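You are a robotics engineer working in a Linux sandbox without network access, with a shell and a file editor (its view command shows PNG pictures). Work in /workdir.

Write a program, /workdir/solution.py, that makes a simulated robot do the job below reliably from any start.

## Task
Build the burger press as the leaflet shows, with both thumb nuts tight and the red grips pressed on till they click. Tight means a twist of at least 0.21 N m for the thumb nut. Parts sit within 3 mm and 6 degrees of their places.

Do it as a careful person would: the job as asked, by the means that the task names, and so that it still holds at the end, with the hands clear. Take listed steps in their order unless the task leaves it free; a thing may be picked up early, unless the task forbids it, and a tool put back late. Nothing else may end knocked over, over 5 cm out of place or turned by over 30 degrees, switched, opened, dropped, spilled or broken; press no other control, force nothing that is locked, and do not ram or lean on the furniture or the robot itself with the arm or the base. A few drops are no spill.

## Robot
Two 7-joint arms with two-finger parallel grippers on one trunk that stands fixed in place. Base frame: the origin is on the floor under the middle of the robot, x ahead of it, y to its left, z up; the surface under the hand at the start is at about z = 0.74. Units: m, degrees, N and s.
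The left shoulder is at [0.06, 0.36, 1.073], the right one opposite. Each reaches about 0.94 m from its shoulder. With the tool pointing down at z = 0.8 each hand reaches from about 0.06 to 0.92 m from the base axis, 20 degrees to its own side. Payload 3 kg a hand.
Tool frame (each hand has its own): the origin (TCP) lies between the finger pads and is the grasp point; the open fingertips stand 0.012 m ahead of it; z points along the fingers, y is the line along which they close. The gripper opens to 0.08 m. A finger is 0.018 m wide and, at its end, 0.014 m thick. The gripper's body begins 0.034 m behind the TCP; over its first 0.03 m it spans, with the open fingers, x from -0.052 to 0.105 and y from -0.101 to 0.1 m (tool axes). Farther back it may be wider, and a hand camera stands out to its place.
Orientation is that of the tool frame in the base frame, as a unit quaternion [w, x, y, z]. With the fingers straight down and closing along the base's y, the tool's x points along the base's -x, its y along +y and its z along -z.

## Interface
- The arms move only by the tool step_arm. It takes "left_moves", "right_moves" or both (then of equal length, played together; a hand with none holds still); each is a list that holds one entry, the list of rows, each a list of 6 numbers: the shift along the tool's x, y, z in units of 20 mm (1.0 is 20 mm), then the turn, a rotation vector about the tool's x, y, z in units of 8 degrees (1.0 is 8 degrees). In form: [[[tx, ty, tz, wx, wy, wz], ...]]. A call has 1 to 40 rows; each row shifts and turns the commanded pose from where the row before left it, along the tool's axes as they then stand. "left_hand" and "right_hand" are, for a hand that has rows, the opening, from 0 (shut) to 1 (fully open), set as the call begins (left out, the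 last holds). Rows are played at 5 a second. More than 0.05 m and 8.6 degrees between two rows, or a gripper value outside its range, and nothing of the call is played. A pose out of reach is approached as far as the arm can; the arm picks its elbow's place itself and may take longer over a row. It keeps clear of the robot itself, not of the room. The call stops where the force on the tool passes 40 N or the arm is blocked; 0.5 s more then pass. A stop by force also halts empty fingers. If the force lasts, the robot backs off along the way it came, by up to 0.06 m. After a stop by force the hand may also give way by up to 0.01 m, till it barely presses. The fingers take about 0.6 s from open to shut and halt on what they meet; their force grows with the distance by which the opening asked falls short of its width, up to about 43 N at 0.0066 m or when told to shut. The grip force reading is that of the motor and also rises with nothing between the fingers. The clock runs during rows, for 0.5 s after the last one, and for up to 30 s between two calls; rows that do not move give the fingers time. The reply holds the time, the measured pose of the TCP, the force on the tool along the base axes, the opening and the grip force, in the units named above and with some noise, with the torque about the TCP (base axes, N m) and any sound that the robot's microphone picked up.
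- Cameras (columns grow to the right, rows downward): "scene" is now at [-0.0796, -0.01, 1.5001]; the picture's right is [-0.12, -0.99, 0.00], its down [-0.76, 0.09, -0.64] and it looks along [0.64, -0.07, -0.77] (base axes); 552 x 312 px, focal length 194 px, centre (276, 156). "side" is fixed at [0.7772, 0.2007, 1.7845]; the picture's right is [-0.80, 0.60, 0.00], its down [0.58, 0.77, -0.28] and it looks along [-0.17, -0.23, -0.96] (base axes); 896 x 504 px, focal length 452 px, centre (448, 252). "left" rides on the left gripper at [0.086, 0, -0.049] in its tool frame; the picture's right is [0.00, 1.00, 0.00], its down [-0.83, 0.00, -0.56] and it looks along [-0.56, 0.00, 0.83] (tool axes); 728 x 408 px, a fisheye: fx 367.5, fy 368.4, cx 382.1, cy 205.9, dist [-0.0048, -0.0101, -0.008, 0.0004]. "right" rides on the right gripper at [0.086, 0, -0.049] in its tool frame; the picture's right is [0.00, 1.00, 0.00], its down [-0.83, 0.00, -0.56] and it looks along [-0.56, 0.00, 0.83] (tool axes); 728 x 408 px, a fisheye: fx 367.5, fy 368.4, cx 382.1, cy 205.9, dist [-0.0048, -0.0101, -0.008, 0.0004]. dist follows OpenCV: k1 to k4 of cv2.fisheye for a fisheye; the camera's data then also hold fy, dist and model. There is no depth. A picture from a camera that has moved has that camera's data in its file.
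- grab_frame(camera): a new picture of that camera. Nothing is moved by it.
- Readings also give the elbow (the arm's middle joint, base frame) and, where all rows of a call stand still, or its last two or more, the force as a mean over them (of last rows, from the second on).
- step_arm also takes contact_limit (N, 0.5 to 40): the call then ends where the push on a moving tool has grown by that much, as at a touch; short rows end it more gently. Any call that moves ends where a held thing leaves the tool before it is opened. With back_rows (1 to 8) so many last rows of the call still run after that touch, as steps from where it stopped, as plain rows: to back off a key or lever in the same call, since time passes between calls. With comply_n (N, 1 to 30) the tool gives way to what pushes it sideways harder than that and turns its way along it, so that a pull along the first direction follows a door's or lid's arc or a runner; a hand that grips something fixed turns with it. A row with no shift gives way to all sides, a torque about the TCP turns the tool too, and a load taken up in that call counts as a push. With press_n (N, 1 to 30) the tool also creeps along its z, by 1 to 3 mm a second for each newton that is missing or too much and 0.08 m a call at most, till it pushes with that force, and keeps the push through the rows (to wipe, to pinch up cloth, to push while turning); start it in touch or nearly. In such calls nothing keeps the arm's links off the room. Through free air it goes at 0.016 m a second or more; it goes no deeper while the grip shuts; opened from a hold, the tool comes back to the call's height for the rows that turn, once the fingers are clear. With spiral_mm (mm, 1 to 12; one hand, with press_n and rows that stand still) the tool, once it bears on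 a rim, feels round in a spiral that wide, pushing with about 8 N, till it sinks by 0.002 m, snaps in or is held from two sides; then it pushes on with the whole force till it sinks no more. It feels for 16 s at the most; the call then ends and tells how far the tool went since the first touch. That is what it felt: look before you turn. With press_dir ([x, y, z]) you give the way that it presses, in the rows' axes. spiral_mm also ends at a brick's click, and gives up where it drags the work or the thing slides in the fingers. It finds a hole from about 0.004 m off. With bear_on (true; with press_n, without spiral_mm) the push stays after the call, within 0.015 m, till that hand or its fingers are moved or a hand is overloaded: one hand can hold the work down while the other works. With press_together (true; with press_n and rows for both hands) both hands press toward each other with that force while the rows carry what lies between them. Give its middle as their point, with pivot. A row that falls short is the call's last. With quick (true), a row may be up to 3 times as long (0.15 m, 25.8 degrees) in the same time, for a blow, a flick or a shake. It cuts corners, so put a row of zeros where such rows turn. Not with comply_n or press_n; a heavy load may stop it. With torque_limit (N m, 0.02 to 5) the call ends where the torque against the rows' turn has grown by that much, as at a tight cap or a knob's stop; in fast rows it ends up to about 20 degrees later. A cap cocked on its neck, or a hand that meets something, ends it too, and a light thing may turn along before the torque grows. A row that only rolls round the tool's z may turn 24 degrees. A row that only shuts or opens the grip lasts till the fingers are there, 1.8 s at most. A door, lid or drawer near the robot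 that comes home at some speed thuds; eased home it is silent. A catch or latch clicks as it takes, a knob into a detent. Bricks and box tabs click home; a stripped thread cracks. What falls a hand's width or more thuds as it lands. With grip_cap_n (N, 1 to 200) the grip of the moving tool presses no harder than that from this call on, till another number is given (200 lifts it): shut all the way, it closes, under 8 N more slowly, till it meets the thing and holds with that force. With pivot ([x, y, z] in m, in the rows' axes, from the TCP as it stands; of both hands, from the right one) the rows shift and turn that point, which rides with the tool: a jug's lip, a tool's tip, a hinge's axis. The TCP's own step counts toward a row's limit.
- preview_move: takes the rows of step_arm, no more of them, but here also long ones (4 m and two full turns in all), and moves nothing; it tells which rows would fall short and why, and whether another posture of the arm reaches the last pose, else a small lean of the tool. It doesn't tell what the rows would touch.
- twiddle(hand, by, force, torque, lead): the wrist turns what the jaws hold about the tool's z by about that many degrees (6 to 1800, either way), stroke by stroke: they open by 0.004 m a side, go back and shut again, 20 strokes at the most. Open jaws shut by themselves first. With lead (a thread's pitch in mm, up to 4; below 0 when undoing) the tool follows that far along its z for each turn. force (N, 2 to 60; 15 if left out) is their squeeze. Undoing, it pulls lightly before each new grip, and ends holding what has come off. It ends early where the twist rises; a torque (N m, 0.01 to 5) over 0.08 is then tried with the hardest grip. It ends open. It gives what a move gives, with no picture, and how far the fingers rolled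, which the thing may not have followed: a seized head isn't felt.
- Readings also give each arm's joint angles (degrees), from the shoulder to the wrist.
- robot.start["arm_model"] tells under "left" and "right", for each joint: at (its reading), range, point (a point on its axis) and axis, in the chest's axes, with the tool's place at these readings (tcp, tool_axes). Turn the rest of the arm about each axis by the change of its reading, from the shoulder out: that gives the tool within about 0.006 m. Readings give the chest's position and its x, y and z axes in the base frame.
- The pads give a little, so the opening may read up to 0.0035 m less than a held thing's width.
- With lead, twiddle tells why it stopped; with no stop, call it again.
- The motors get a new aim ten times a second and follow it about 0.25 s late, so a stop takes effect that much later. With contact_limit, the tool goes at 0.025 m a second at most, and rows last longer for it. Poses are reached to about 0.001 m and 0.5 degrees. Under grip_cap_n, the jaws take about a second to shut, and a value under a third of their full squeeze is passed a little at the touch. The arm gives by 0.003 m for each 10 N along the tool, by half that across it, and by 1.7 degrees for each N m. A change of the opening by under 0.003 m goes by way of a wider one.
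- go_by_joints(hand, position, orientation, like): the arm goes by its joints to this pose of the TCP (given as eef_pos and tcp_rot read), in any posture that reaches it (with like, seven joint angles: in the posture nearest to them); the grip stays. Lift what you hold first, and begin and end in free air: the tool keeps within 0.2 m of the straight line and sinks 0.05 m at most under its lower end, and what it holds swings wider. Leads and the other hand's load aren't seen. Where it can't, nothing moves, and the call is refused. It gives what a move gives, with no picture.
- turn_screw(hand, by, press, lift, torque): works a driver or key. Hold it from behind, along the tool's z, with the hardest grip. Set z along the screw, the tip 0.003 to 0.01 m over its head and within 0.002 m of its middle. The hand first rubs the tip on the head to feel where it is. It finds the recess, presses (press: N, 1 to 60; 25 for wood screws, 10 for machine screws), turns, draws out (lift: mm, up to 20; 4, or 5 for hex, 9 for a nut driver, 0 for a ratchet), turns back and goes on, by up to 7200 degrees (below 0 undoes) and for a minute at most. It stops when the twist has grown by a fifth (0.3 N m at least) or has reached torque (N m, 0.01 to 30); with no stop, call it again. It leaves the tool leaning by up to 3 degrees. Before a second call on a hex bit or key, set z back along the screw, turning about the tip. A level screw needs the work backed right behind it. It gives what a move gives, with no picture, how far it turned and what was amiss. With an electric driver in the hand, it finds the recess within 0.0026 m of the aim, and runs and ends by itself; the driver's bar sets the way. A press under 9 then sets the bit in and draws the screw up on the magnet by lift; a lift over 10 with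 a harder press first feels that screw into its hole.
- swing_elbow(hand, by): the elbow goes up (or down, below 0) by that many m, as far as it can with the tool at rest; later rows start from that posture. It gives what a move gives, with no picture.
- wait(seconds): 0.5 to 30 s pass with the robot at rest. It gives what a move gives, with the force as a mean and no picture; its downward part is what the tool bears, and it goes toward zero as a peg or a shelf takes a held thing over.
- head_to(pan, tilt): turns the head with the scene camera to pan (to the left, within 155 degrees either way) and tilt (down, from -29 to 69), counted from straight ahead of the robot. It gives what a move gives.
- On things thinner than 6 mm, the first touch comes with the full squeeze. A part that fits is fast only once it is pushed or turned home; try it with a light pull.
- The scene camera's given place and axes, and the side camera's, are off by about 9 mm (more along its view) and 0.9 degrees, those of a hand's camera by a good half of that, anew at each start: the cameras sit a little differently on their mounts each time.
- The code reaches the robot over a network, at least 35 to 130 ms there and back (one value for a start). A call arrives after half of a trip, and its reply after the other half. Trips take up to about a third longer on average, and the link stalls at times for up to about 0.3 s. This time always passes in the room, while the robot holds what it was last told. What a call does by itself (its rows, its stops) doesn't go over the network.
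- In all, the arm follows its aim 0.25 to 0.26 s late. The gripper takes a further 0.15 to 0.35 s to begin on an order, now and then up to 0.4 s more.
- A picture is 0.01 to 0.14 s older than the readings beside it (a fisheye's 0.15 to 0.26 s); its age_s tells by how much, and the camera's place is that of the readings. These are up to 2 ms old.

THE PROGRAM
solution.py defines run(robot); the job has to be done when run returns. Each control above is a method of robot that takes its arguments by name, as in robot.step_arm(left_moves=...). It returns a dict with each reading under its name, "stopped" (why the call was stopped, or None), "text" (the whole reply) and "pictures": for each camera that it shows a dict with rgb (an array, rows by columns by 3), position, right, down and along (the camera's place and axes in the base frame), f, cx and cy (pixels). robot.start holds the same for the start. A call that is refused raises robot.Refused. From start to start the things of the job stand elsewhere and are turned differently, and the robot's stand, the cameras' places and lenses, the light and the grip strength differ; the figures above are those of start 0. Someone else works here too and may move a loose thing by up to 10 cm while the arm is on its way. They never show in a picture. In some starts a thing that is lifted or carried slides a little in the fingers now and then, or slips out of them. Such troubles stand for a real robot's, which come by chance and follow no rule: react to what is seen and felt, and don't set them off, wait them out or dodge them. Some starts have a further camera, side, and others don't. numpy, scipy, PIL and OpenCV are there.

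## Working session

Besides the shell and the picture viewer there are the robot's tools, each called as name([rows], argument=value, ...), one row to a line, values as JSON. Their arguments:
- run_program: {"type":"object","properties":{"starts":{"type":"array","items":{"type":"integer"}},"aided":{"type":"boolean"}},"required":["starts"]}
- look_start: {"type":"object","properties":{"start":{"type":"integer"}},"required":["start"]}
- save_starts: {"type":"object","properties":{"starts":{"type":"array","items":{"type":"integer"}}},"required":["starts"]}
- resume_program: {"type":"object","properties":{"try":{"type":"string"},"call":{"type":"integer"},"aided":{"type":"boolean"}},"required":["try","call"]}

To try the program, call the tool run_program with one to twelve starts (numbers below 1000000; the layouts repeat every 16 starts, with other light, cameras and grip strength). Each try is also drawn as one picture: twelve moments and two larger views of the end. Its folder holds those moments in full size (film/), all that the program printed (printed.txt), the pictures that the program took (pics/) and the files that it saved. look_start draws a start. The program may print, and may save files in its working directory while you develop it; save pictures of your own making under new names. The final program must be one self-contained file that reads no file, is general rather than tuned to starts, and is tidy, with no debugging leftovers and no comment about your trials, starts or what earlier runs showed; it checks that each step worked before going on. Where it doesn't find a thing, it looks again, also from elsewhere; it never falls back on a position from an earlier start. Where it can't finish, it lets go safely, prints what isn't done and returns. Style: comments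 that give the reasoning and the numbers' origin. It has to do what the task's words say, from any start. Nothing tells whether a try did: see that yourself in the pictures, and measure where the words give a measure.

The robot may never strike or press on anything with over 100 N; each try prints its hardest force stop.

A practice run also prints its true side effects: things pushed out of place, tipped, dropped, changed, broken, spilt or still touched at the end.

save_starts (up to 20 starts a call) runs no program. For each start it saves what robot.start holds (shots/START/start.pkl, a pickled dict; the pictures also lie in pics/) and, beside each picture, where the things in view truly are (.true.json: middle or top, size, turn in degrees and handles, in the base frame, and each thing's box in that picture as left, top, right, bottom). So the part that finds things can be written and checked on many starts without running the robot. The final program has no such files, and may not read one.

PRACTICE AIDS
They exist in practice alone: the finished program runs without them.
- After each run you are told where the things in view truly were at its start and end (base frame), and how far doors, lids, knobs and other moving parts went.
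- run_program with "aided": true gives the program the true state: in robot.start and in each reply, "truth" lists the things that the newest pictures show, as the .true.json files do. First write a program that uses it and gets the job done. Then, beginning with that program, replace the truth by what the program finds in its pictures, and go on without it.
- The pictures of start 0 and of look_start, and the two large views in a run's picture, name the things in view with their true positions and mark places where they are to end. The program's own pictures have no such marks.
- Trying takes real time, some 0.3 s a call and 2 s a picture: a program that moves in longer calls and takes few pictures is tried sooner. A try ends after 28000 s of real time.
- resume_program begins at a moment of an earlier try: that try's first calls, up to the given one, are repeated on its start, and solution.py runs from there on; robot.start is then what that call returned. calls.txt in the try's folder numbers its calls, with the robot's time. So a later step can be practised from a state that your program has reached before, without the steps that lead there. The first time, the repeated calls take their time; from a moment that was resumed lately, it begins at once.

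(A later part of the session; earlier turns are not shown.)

View /tmp/end_scene.png

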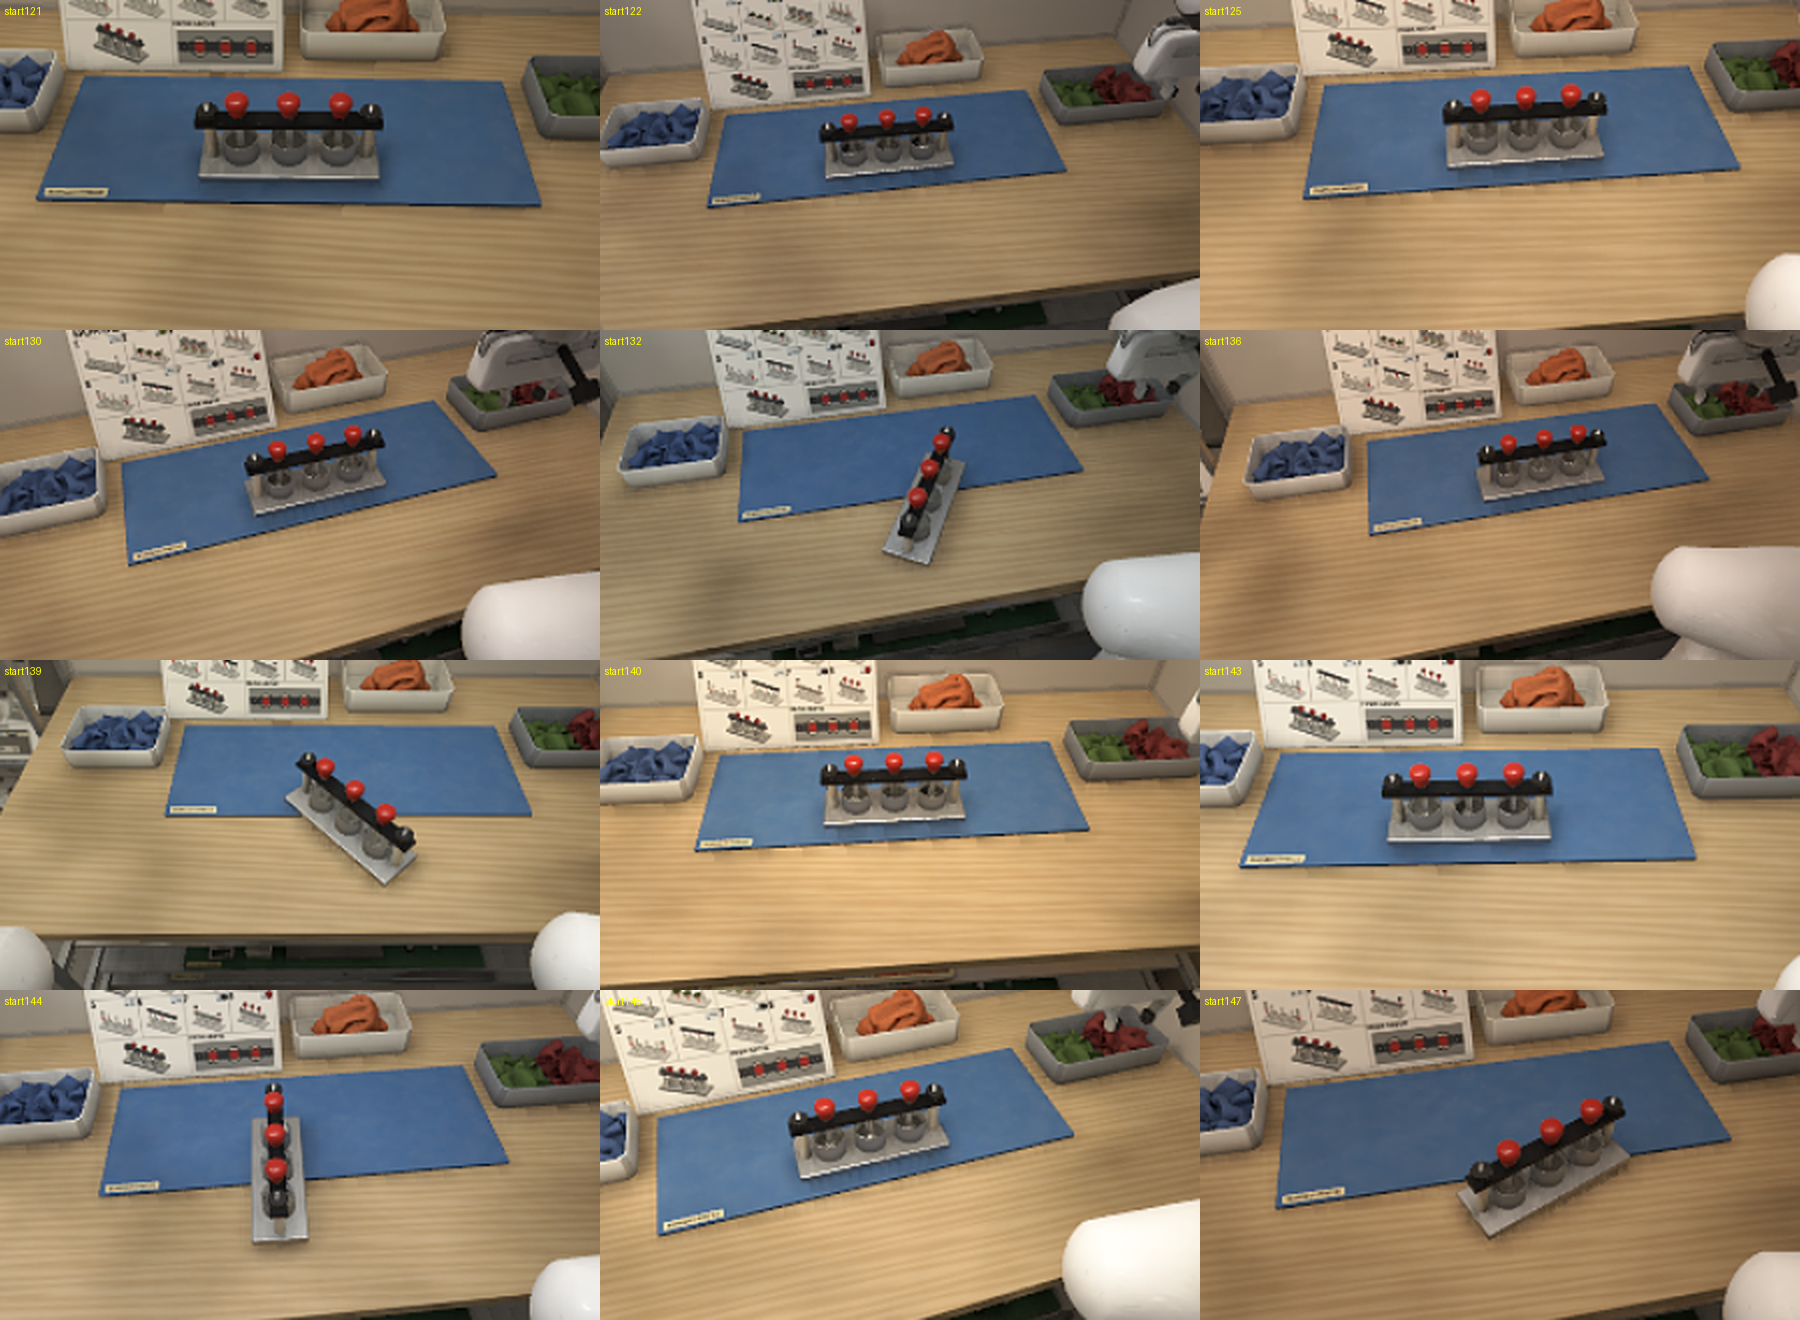

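View /tmp/end_1.png

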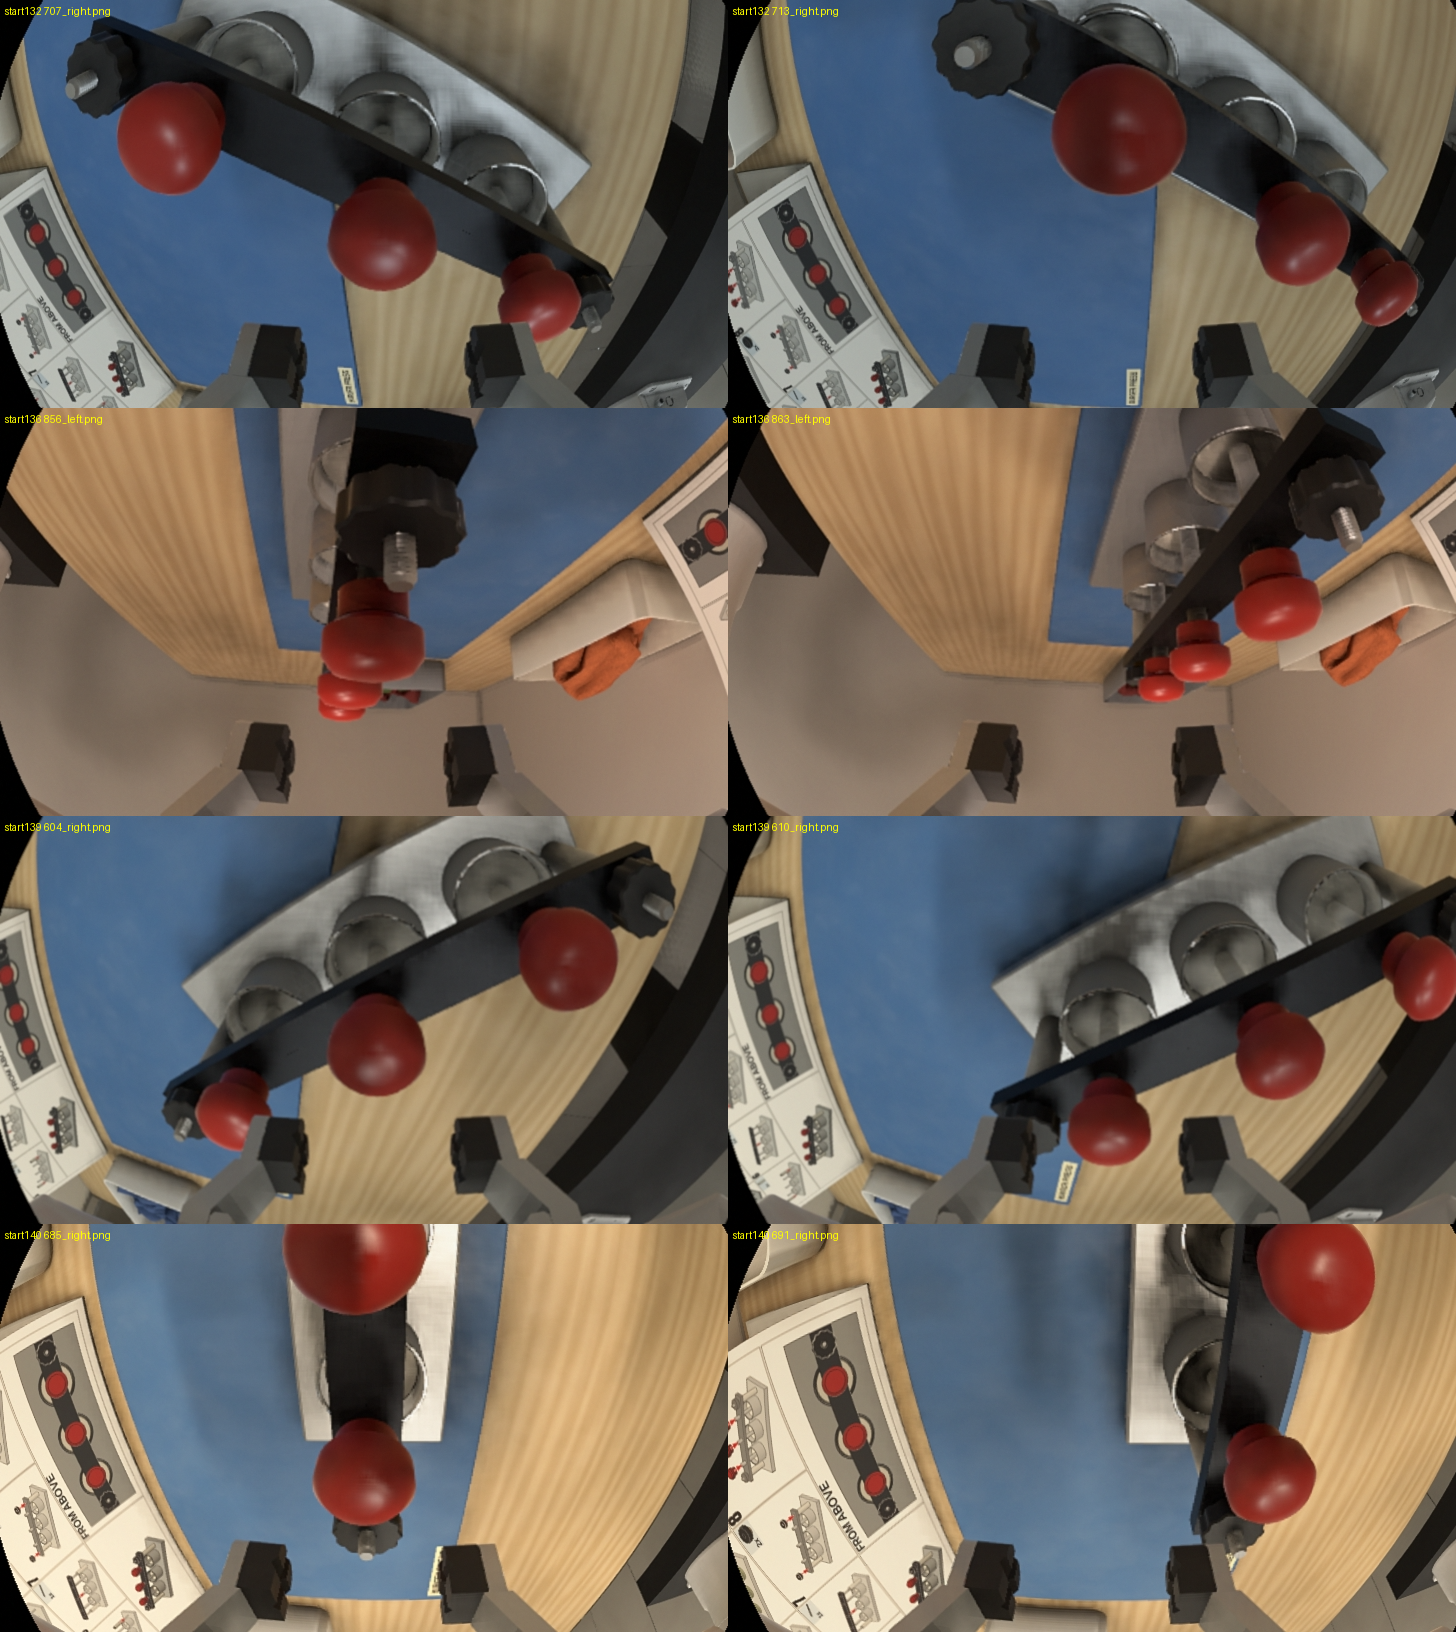

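View /tmp/end_2.png

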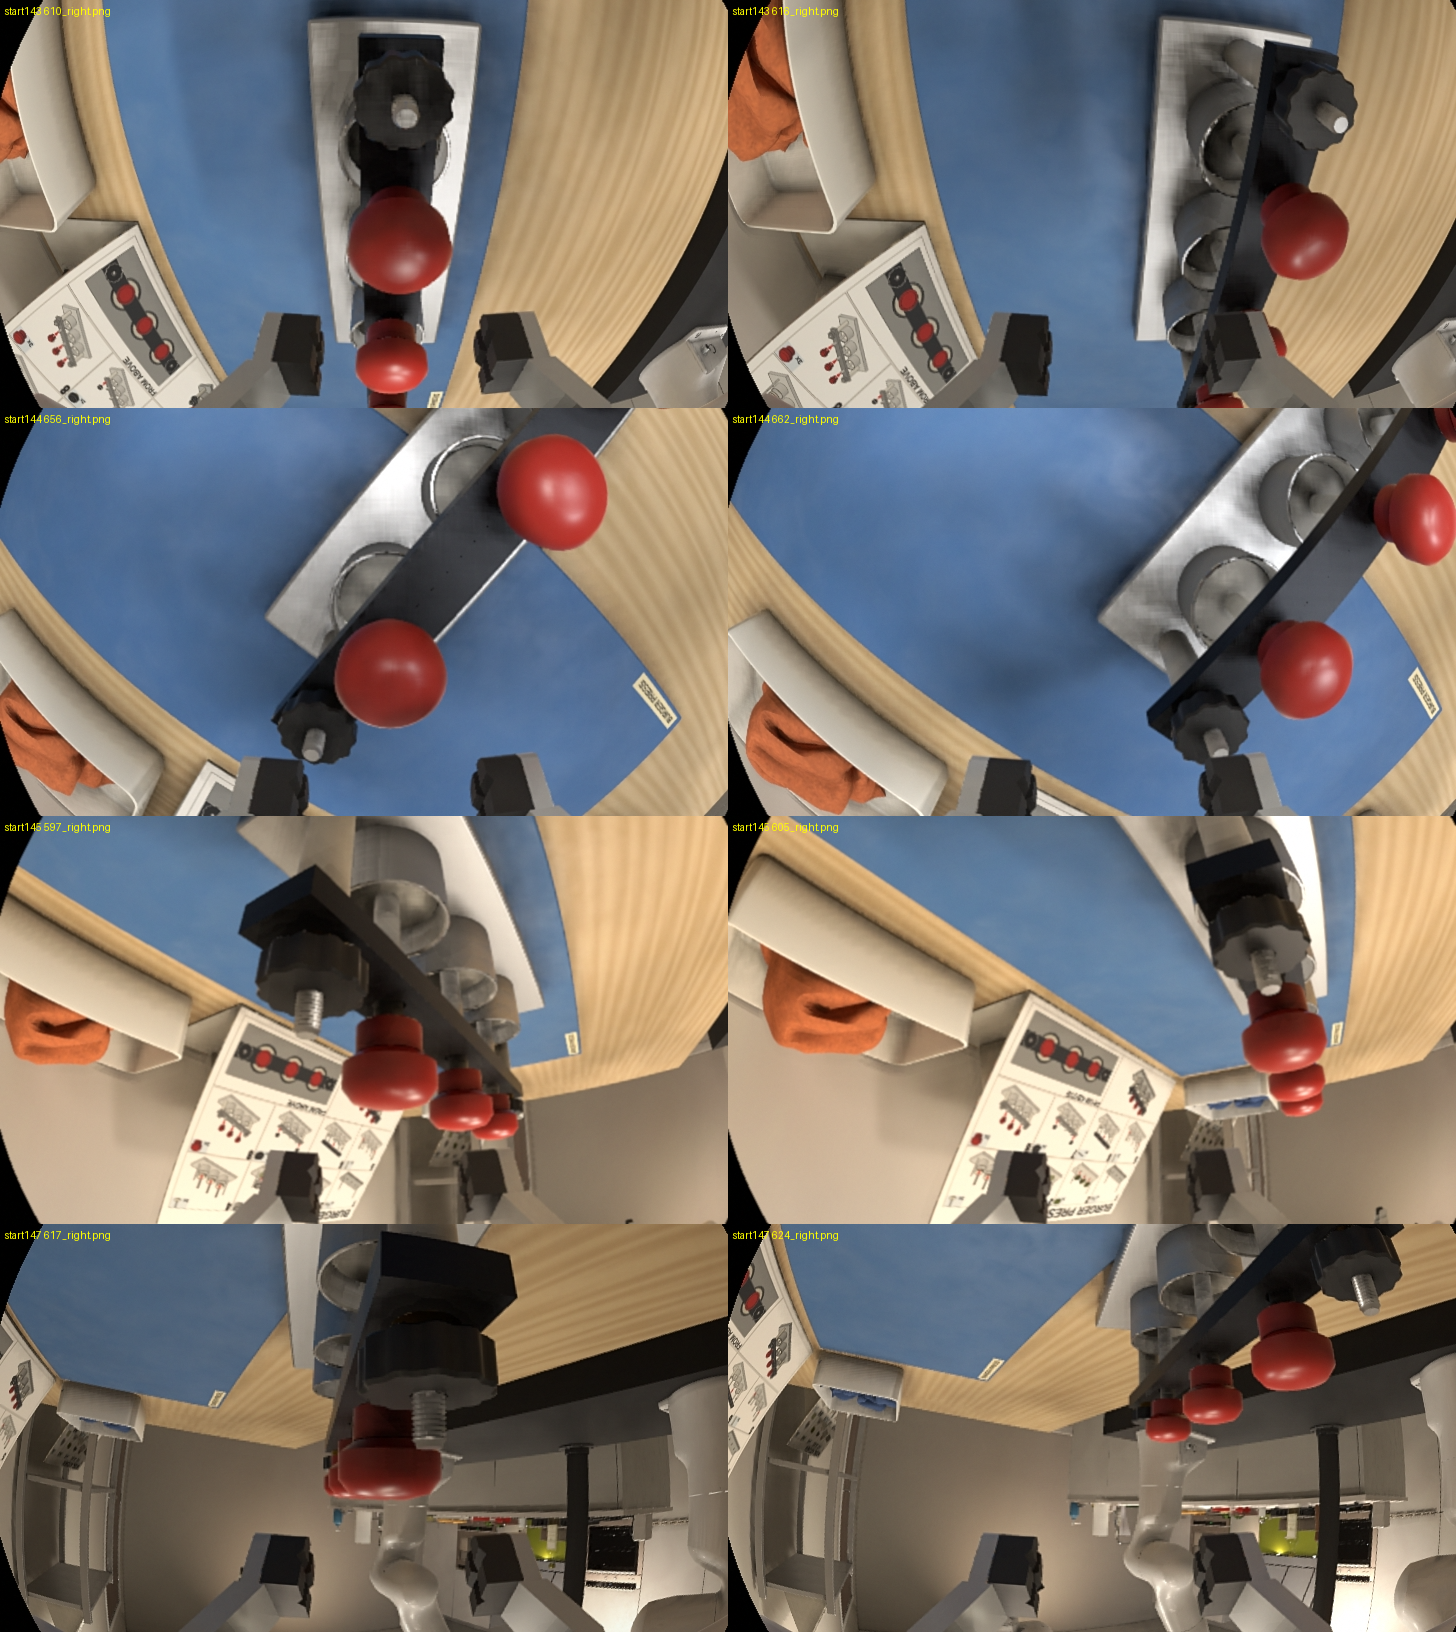

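```bash
cd /workdir; python3 -m py_compile solution.py && echo compiles; cmp solution.py runs/034_start147/solution.py && echo "same as tried"; grep -nE '^\s*(import|from) ' solution.py; echo ---; grep -nEi 'open\(|imwrite|imread|\.save\(|pickle|truth|debug|TODO|np\.load|start [0-9]|trial|earlier run|practice' solution.py; echo ---; grep -n 'print(' solution.py; echo; sed -n 1,40p solution.py; grep -nE 'TIGHT|click' solution.py | head -30
```

```text
compiles
same as tried
8:import collections
9:import contextlib
10:import functools
11:import itertools
13:import cv2
14:import numpy as np
15:from scipy import linalg, ndimage
16:from scipy.optimize import least_squares, linear_sum_assignment
17:from scipy.spatial.transform import Rotation
---
697:            trial = Thing("grip", pose_of(feet[darkness.argmax()], swing(Z, axes[darkness.argmax()])))
698:            fit([trial], views, others)
699:            if credibility(trial, views, others) > credibility(grip, views, others):
700:                grip.pose = trial.pose
---
2151:                print(f"Looking the table over again: {trouble}.")
2164:        print(f"Giving up: {error}.")
2167:    print("Not done: " + ", ".join(undone) if undone else "The press is built.")

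"""Builds the burger press: discs, rings, plungers, tubes, bar, thumb nuts, grips.

The two hand cameras first survey the table, which also calibrates them.  Every part is then
found by fitting its outline to the pictures.  Each is looked at again before it is picked up,
measured in the fingers, set down by touch, and checked in its place afterwards.
Units are metres, newtons and degrees; a pose is a 4 x 4 matrix.
"""
import collections
import contextlib
import functools
import itertools

import cv2
import numpy as np
from scipy import linalg, ndimage
from scipy.optimize import least_squares, linear_sum_assignment
from scipy.spatial.transform import Rotation

HANDS = ("left", "right")
X, Y, Z = np.eye(3)


# ---------------------------------------------------------------- poses

def unit(v):
    return v / (np.linalg.norm(v, axis=-1, keepdims=True) + 1e-12)


def dot(a, b):
    return (a * b).sum(-1, keepdims=True)


def turn(axis, degrees):
    return Rotation.from_rotvec(np.radians(degrees) * np.asarray(axis, float)).as_matrix()


def pose_of(position=(0, 0, 0), rotation=np.eye(3)):
    pose = np.eye(4)
    pose[:3, :3], pose[:3, 3] = rotation, position
    return pose
2096:        """Presses a grip on till it clicks, or bears 15 N, which is thrice what its catch needs."""
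```

```bash
cd /workdir; sed -n 2035,2167p solution.py
```

```text
        part = self.look_around(arm, seat)
        if seat not in bench.fast:
            if part is None:
                raise Trouble(f"the {seat.kind} hasn't stayed in its place")
            bench.built[seat] = part

    def fasten(self, seat):
        """Takes hold of a nut or a grip that sits on its post or stem, and makes it fast."""
        bench, part = self.bench, self.bench.built[seat]
        hold = pose_of(Z * {"nut": 0.016, "grip": 0.025}[seat.kind], DOWN)
        site = bench.site(part, hold[None], PLAYS[1:2])
        (_, pose, approach), hand = min([(site.best(hand, 0), hand) for hand in HANDS], key=lambda entry: entry[0][0])
        if pose is None:
            raise Trouble(f"a {seat.kind} is out of reach")
        arm, part.pose = self.free_arm(hand), pose
        arm.travel(backed(part.pose @ hold, 0.04), bench.clear_height, approach.opening)
        self.check_press([arm.look()])
        for away in (0.012, 0.005, 0):
            self.reach(arm, backed(part.pose @ hold, away))
        arm.set_fingers(0)
        if abs(arm.opening - width_of(seat.kind)) > 0.004:
            arm.let_go()
            raise Trouble(f"the fingers missed the {seat.kind}")
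        firm = self.tighten(arm) if seat.kind == "nut" else self.push_on(arm)
        part.pose = bench.seat_pose(seat, seat.rest)
        arm.let_go()
        # One that jams above its rest isn't fast, whatever it feels like.
        if (seen := self.look_around(arm, seat)) is not None:
            bench.built[seat] = seen
        if not firm or seen is None or distance(seen.pose, bench.seat_pose(seat, seat.rest)) > 0.003:
            raise Trouble(f"a {seat.kind} isn't fast yet")
        bench.fast.add(seat)

    @staticmethod
    def tighten(arm):
        """Runs a nut down its thread, about six turns, and pulls it tight; tells whether it is."""
        arm.glide(backed(arm.pose, -0.003), stride=0.002)       # onto the start of its thread
        for _ in range(6):
            # Asked for more torque, the quick strokes would slip over the nut and shake the base about.
            arm.call("twiddle", hand=arm.hand, by=1080, force=15, torque=0.1, lead=NUT_PITCH)
            if "nothing" in arm.reading["text"]:
                return False
            if "rose to the torque" in arm.reading["text"] and Job.pull_tight(arm):
                return True
        return False

    @staticmethod
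    def pull_tight(arm):
        """Turns a nut slowly with the hardest grip, till the twist is ample or the pads slip."""
        arm.set_fingers(width_of("nut") + 2 * PLAYS[-1])
        past_middle = posture(arm.hand, arm.pose)[4] * (1 if arm.hand == "right" else -1)
        arm.roll(-max(past_middle - 20, 0), pace=16)        # leaves the last joint room for the stroke
        arm.set_fingers(0)
        twists = []
        while len(twists) < 10 and sum(twists[-3:]) < 3 * 1.4 * NUT_TORQUE:
            twists.append(arm.roll(11, pace=4))
        # Single readings scatter by 0.07 N m, and fall while the pads ride over the nut's lobes.
        return np.mean(sorted(twists)[-3:]) > NUT_TORQUE

    @staticmethod
    def push_on(arm):
        """Presses a grip on till it clicks, or bears 15 N, which is thrice what its catch needs."""
        return arm.glide(backed(arm.pose, -0.015), limit=15, stride=0.003)

    # ------------------------------------------------------------ the course of the work

    def advance(self, seats):
        """Does the next thing toward finishing one of the leaflet's steps."""
        kind, empty = seats[0].kind, [seat for seat in seats if seat not in self.bench.built]
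        if not empty:
            return self.fasten(self.bench.left_to_do(seats)[0])
        if not any(thing.kind == kind for thing in self.bench.loose):
            raise Trouble(f"no {kind} is to be seen")
        part, seat, plan = self.bench.plan_next(empty)
        if plan.hand is None:
            self.bench.doubt(part)
            raise Trouble(f"the {kind} can't be got at")
        arm = self.free_arm(plan.hand)
        self.pick(arm, part, plan)
        if seat:
            return self.mount(arm, seat, plan.goal)
        return self.slide(arm, plan) if kind == "bar" else self.set_down(arm, plan.goal)

    def put_away(self, arm):
        """Sets a held part down at a free place; failing that, where the hand is."""
        bench, part = self.bench, arm.load
        with contextlib.suppress(Trouble):
            back = [arm.source] if rests(arm.source, bench.table) else []
            places = itertools.chain([back], bench.resting_places(part))
            goals = (bench.best_pose(arm.hand, part, arm.hold, group) for group in places)
            goal = next((goal for goal in goals if goal is not None), None)
            if goal is None:
                spot = next(bench.free_spots(part), arm.source.middle)
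                goal = bench.table.rest(part.kind, spot, part.pose[:3, :3]).pose
            self.set_down(arm, goal)
        if arm.load:
            with contextlib.suppress(Trouble):
                arm.glide(moved(arm.pose, -0.25 * Z))
            arm.let_go()

    def empty_hands(self):
        """Sets down whatever is held, and brings both hands clear of the work."""
        for arm in self.arms.values():
            if arm.load:
                self.put_away(arm)
        for arm in self.arms.values():
            with contextlib.suppress(Trouble):
                arm.travel(PARKED[arm.hand], self.bench.clear_height)

    def work(self):
        """Goes through the leaflet's steps for as long as that brings the press further."""
        furthest, idle = 0, 0
        while self.bench.next_step() and idle < PATIENCE:
            try:
                self.advance(self.bench.next_step())
            except Trouble as trouble:
                print(f"Looking the table over again: {trouble}.")
                self.empty_hands()
                self.search()
            progress = len(self.bench.built) + len(self.bench.fast)
            furthest, idle = max(furthest, progress), 0 if progress > furthest else idle + 1


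def run(robot):
    job = Job(robot)
    try:
        job.first_survey()
        job.work()
    except Exception as error:      # whatever has gone wrong, the hands are to end empty and clear
        print(f"Giving up: {error}.")
    job.empty_hands()
    undone = [f"{len(left)} x {left[0].kind}" for left in map(job.bench.left_to_do, STEPS) if left]
    print("Not done: " + ", ".join(undone) if undone else "The press is built.")
```

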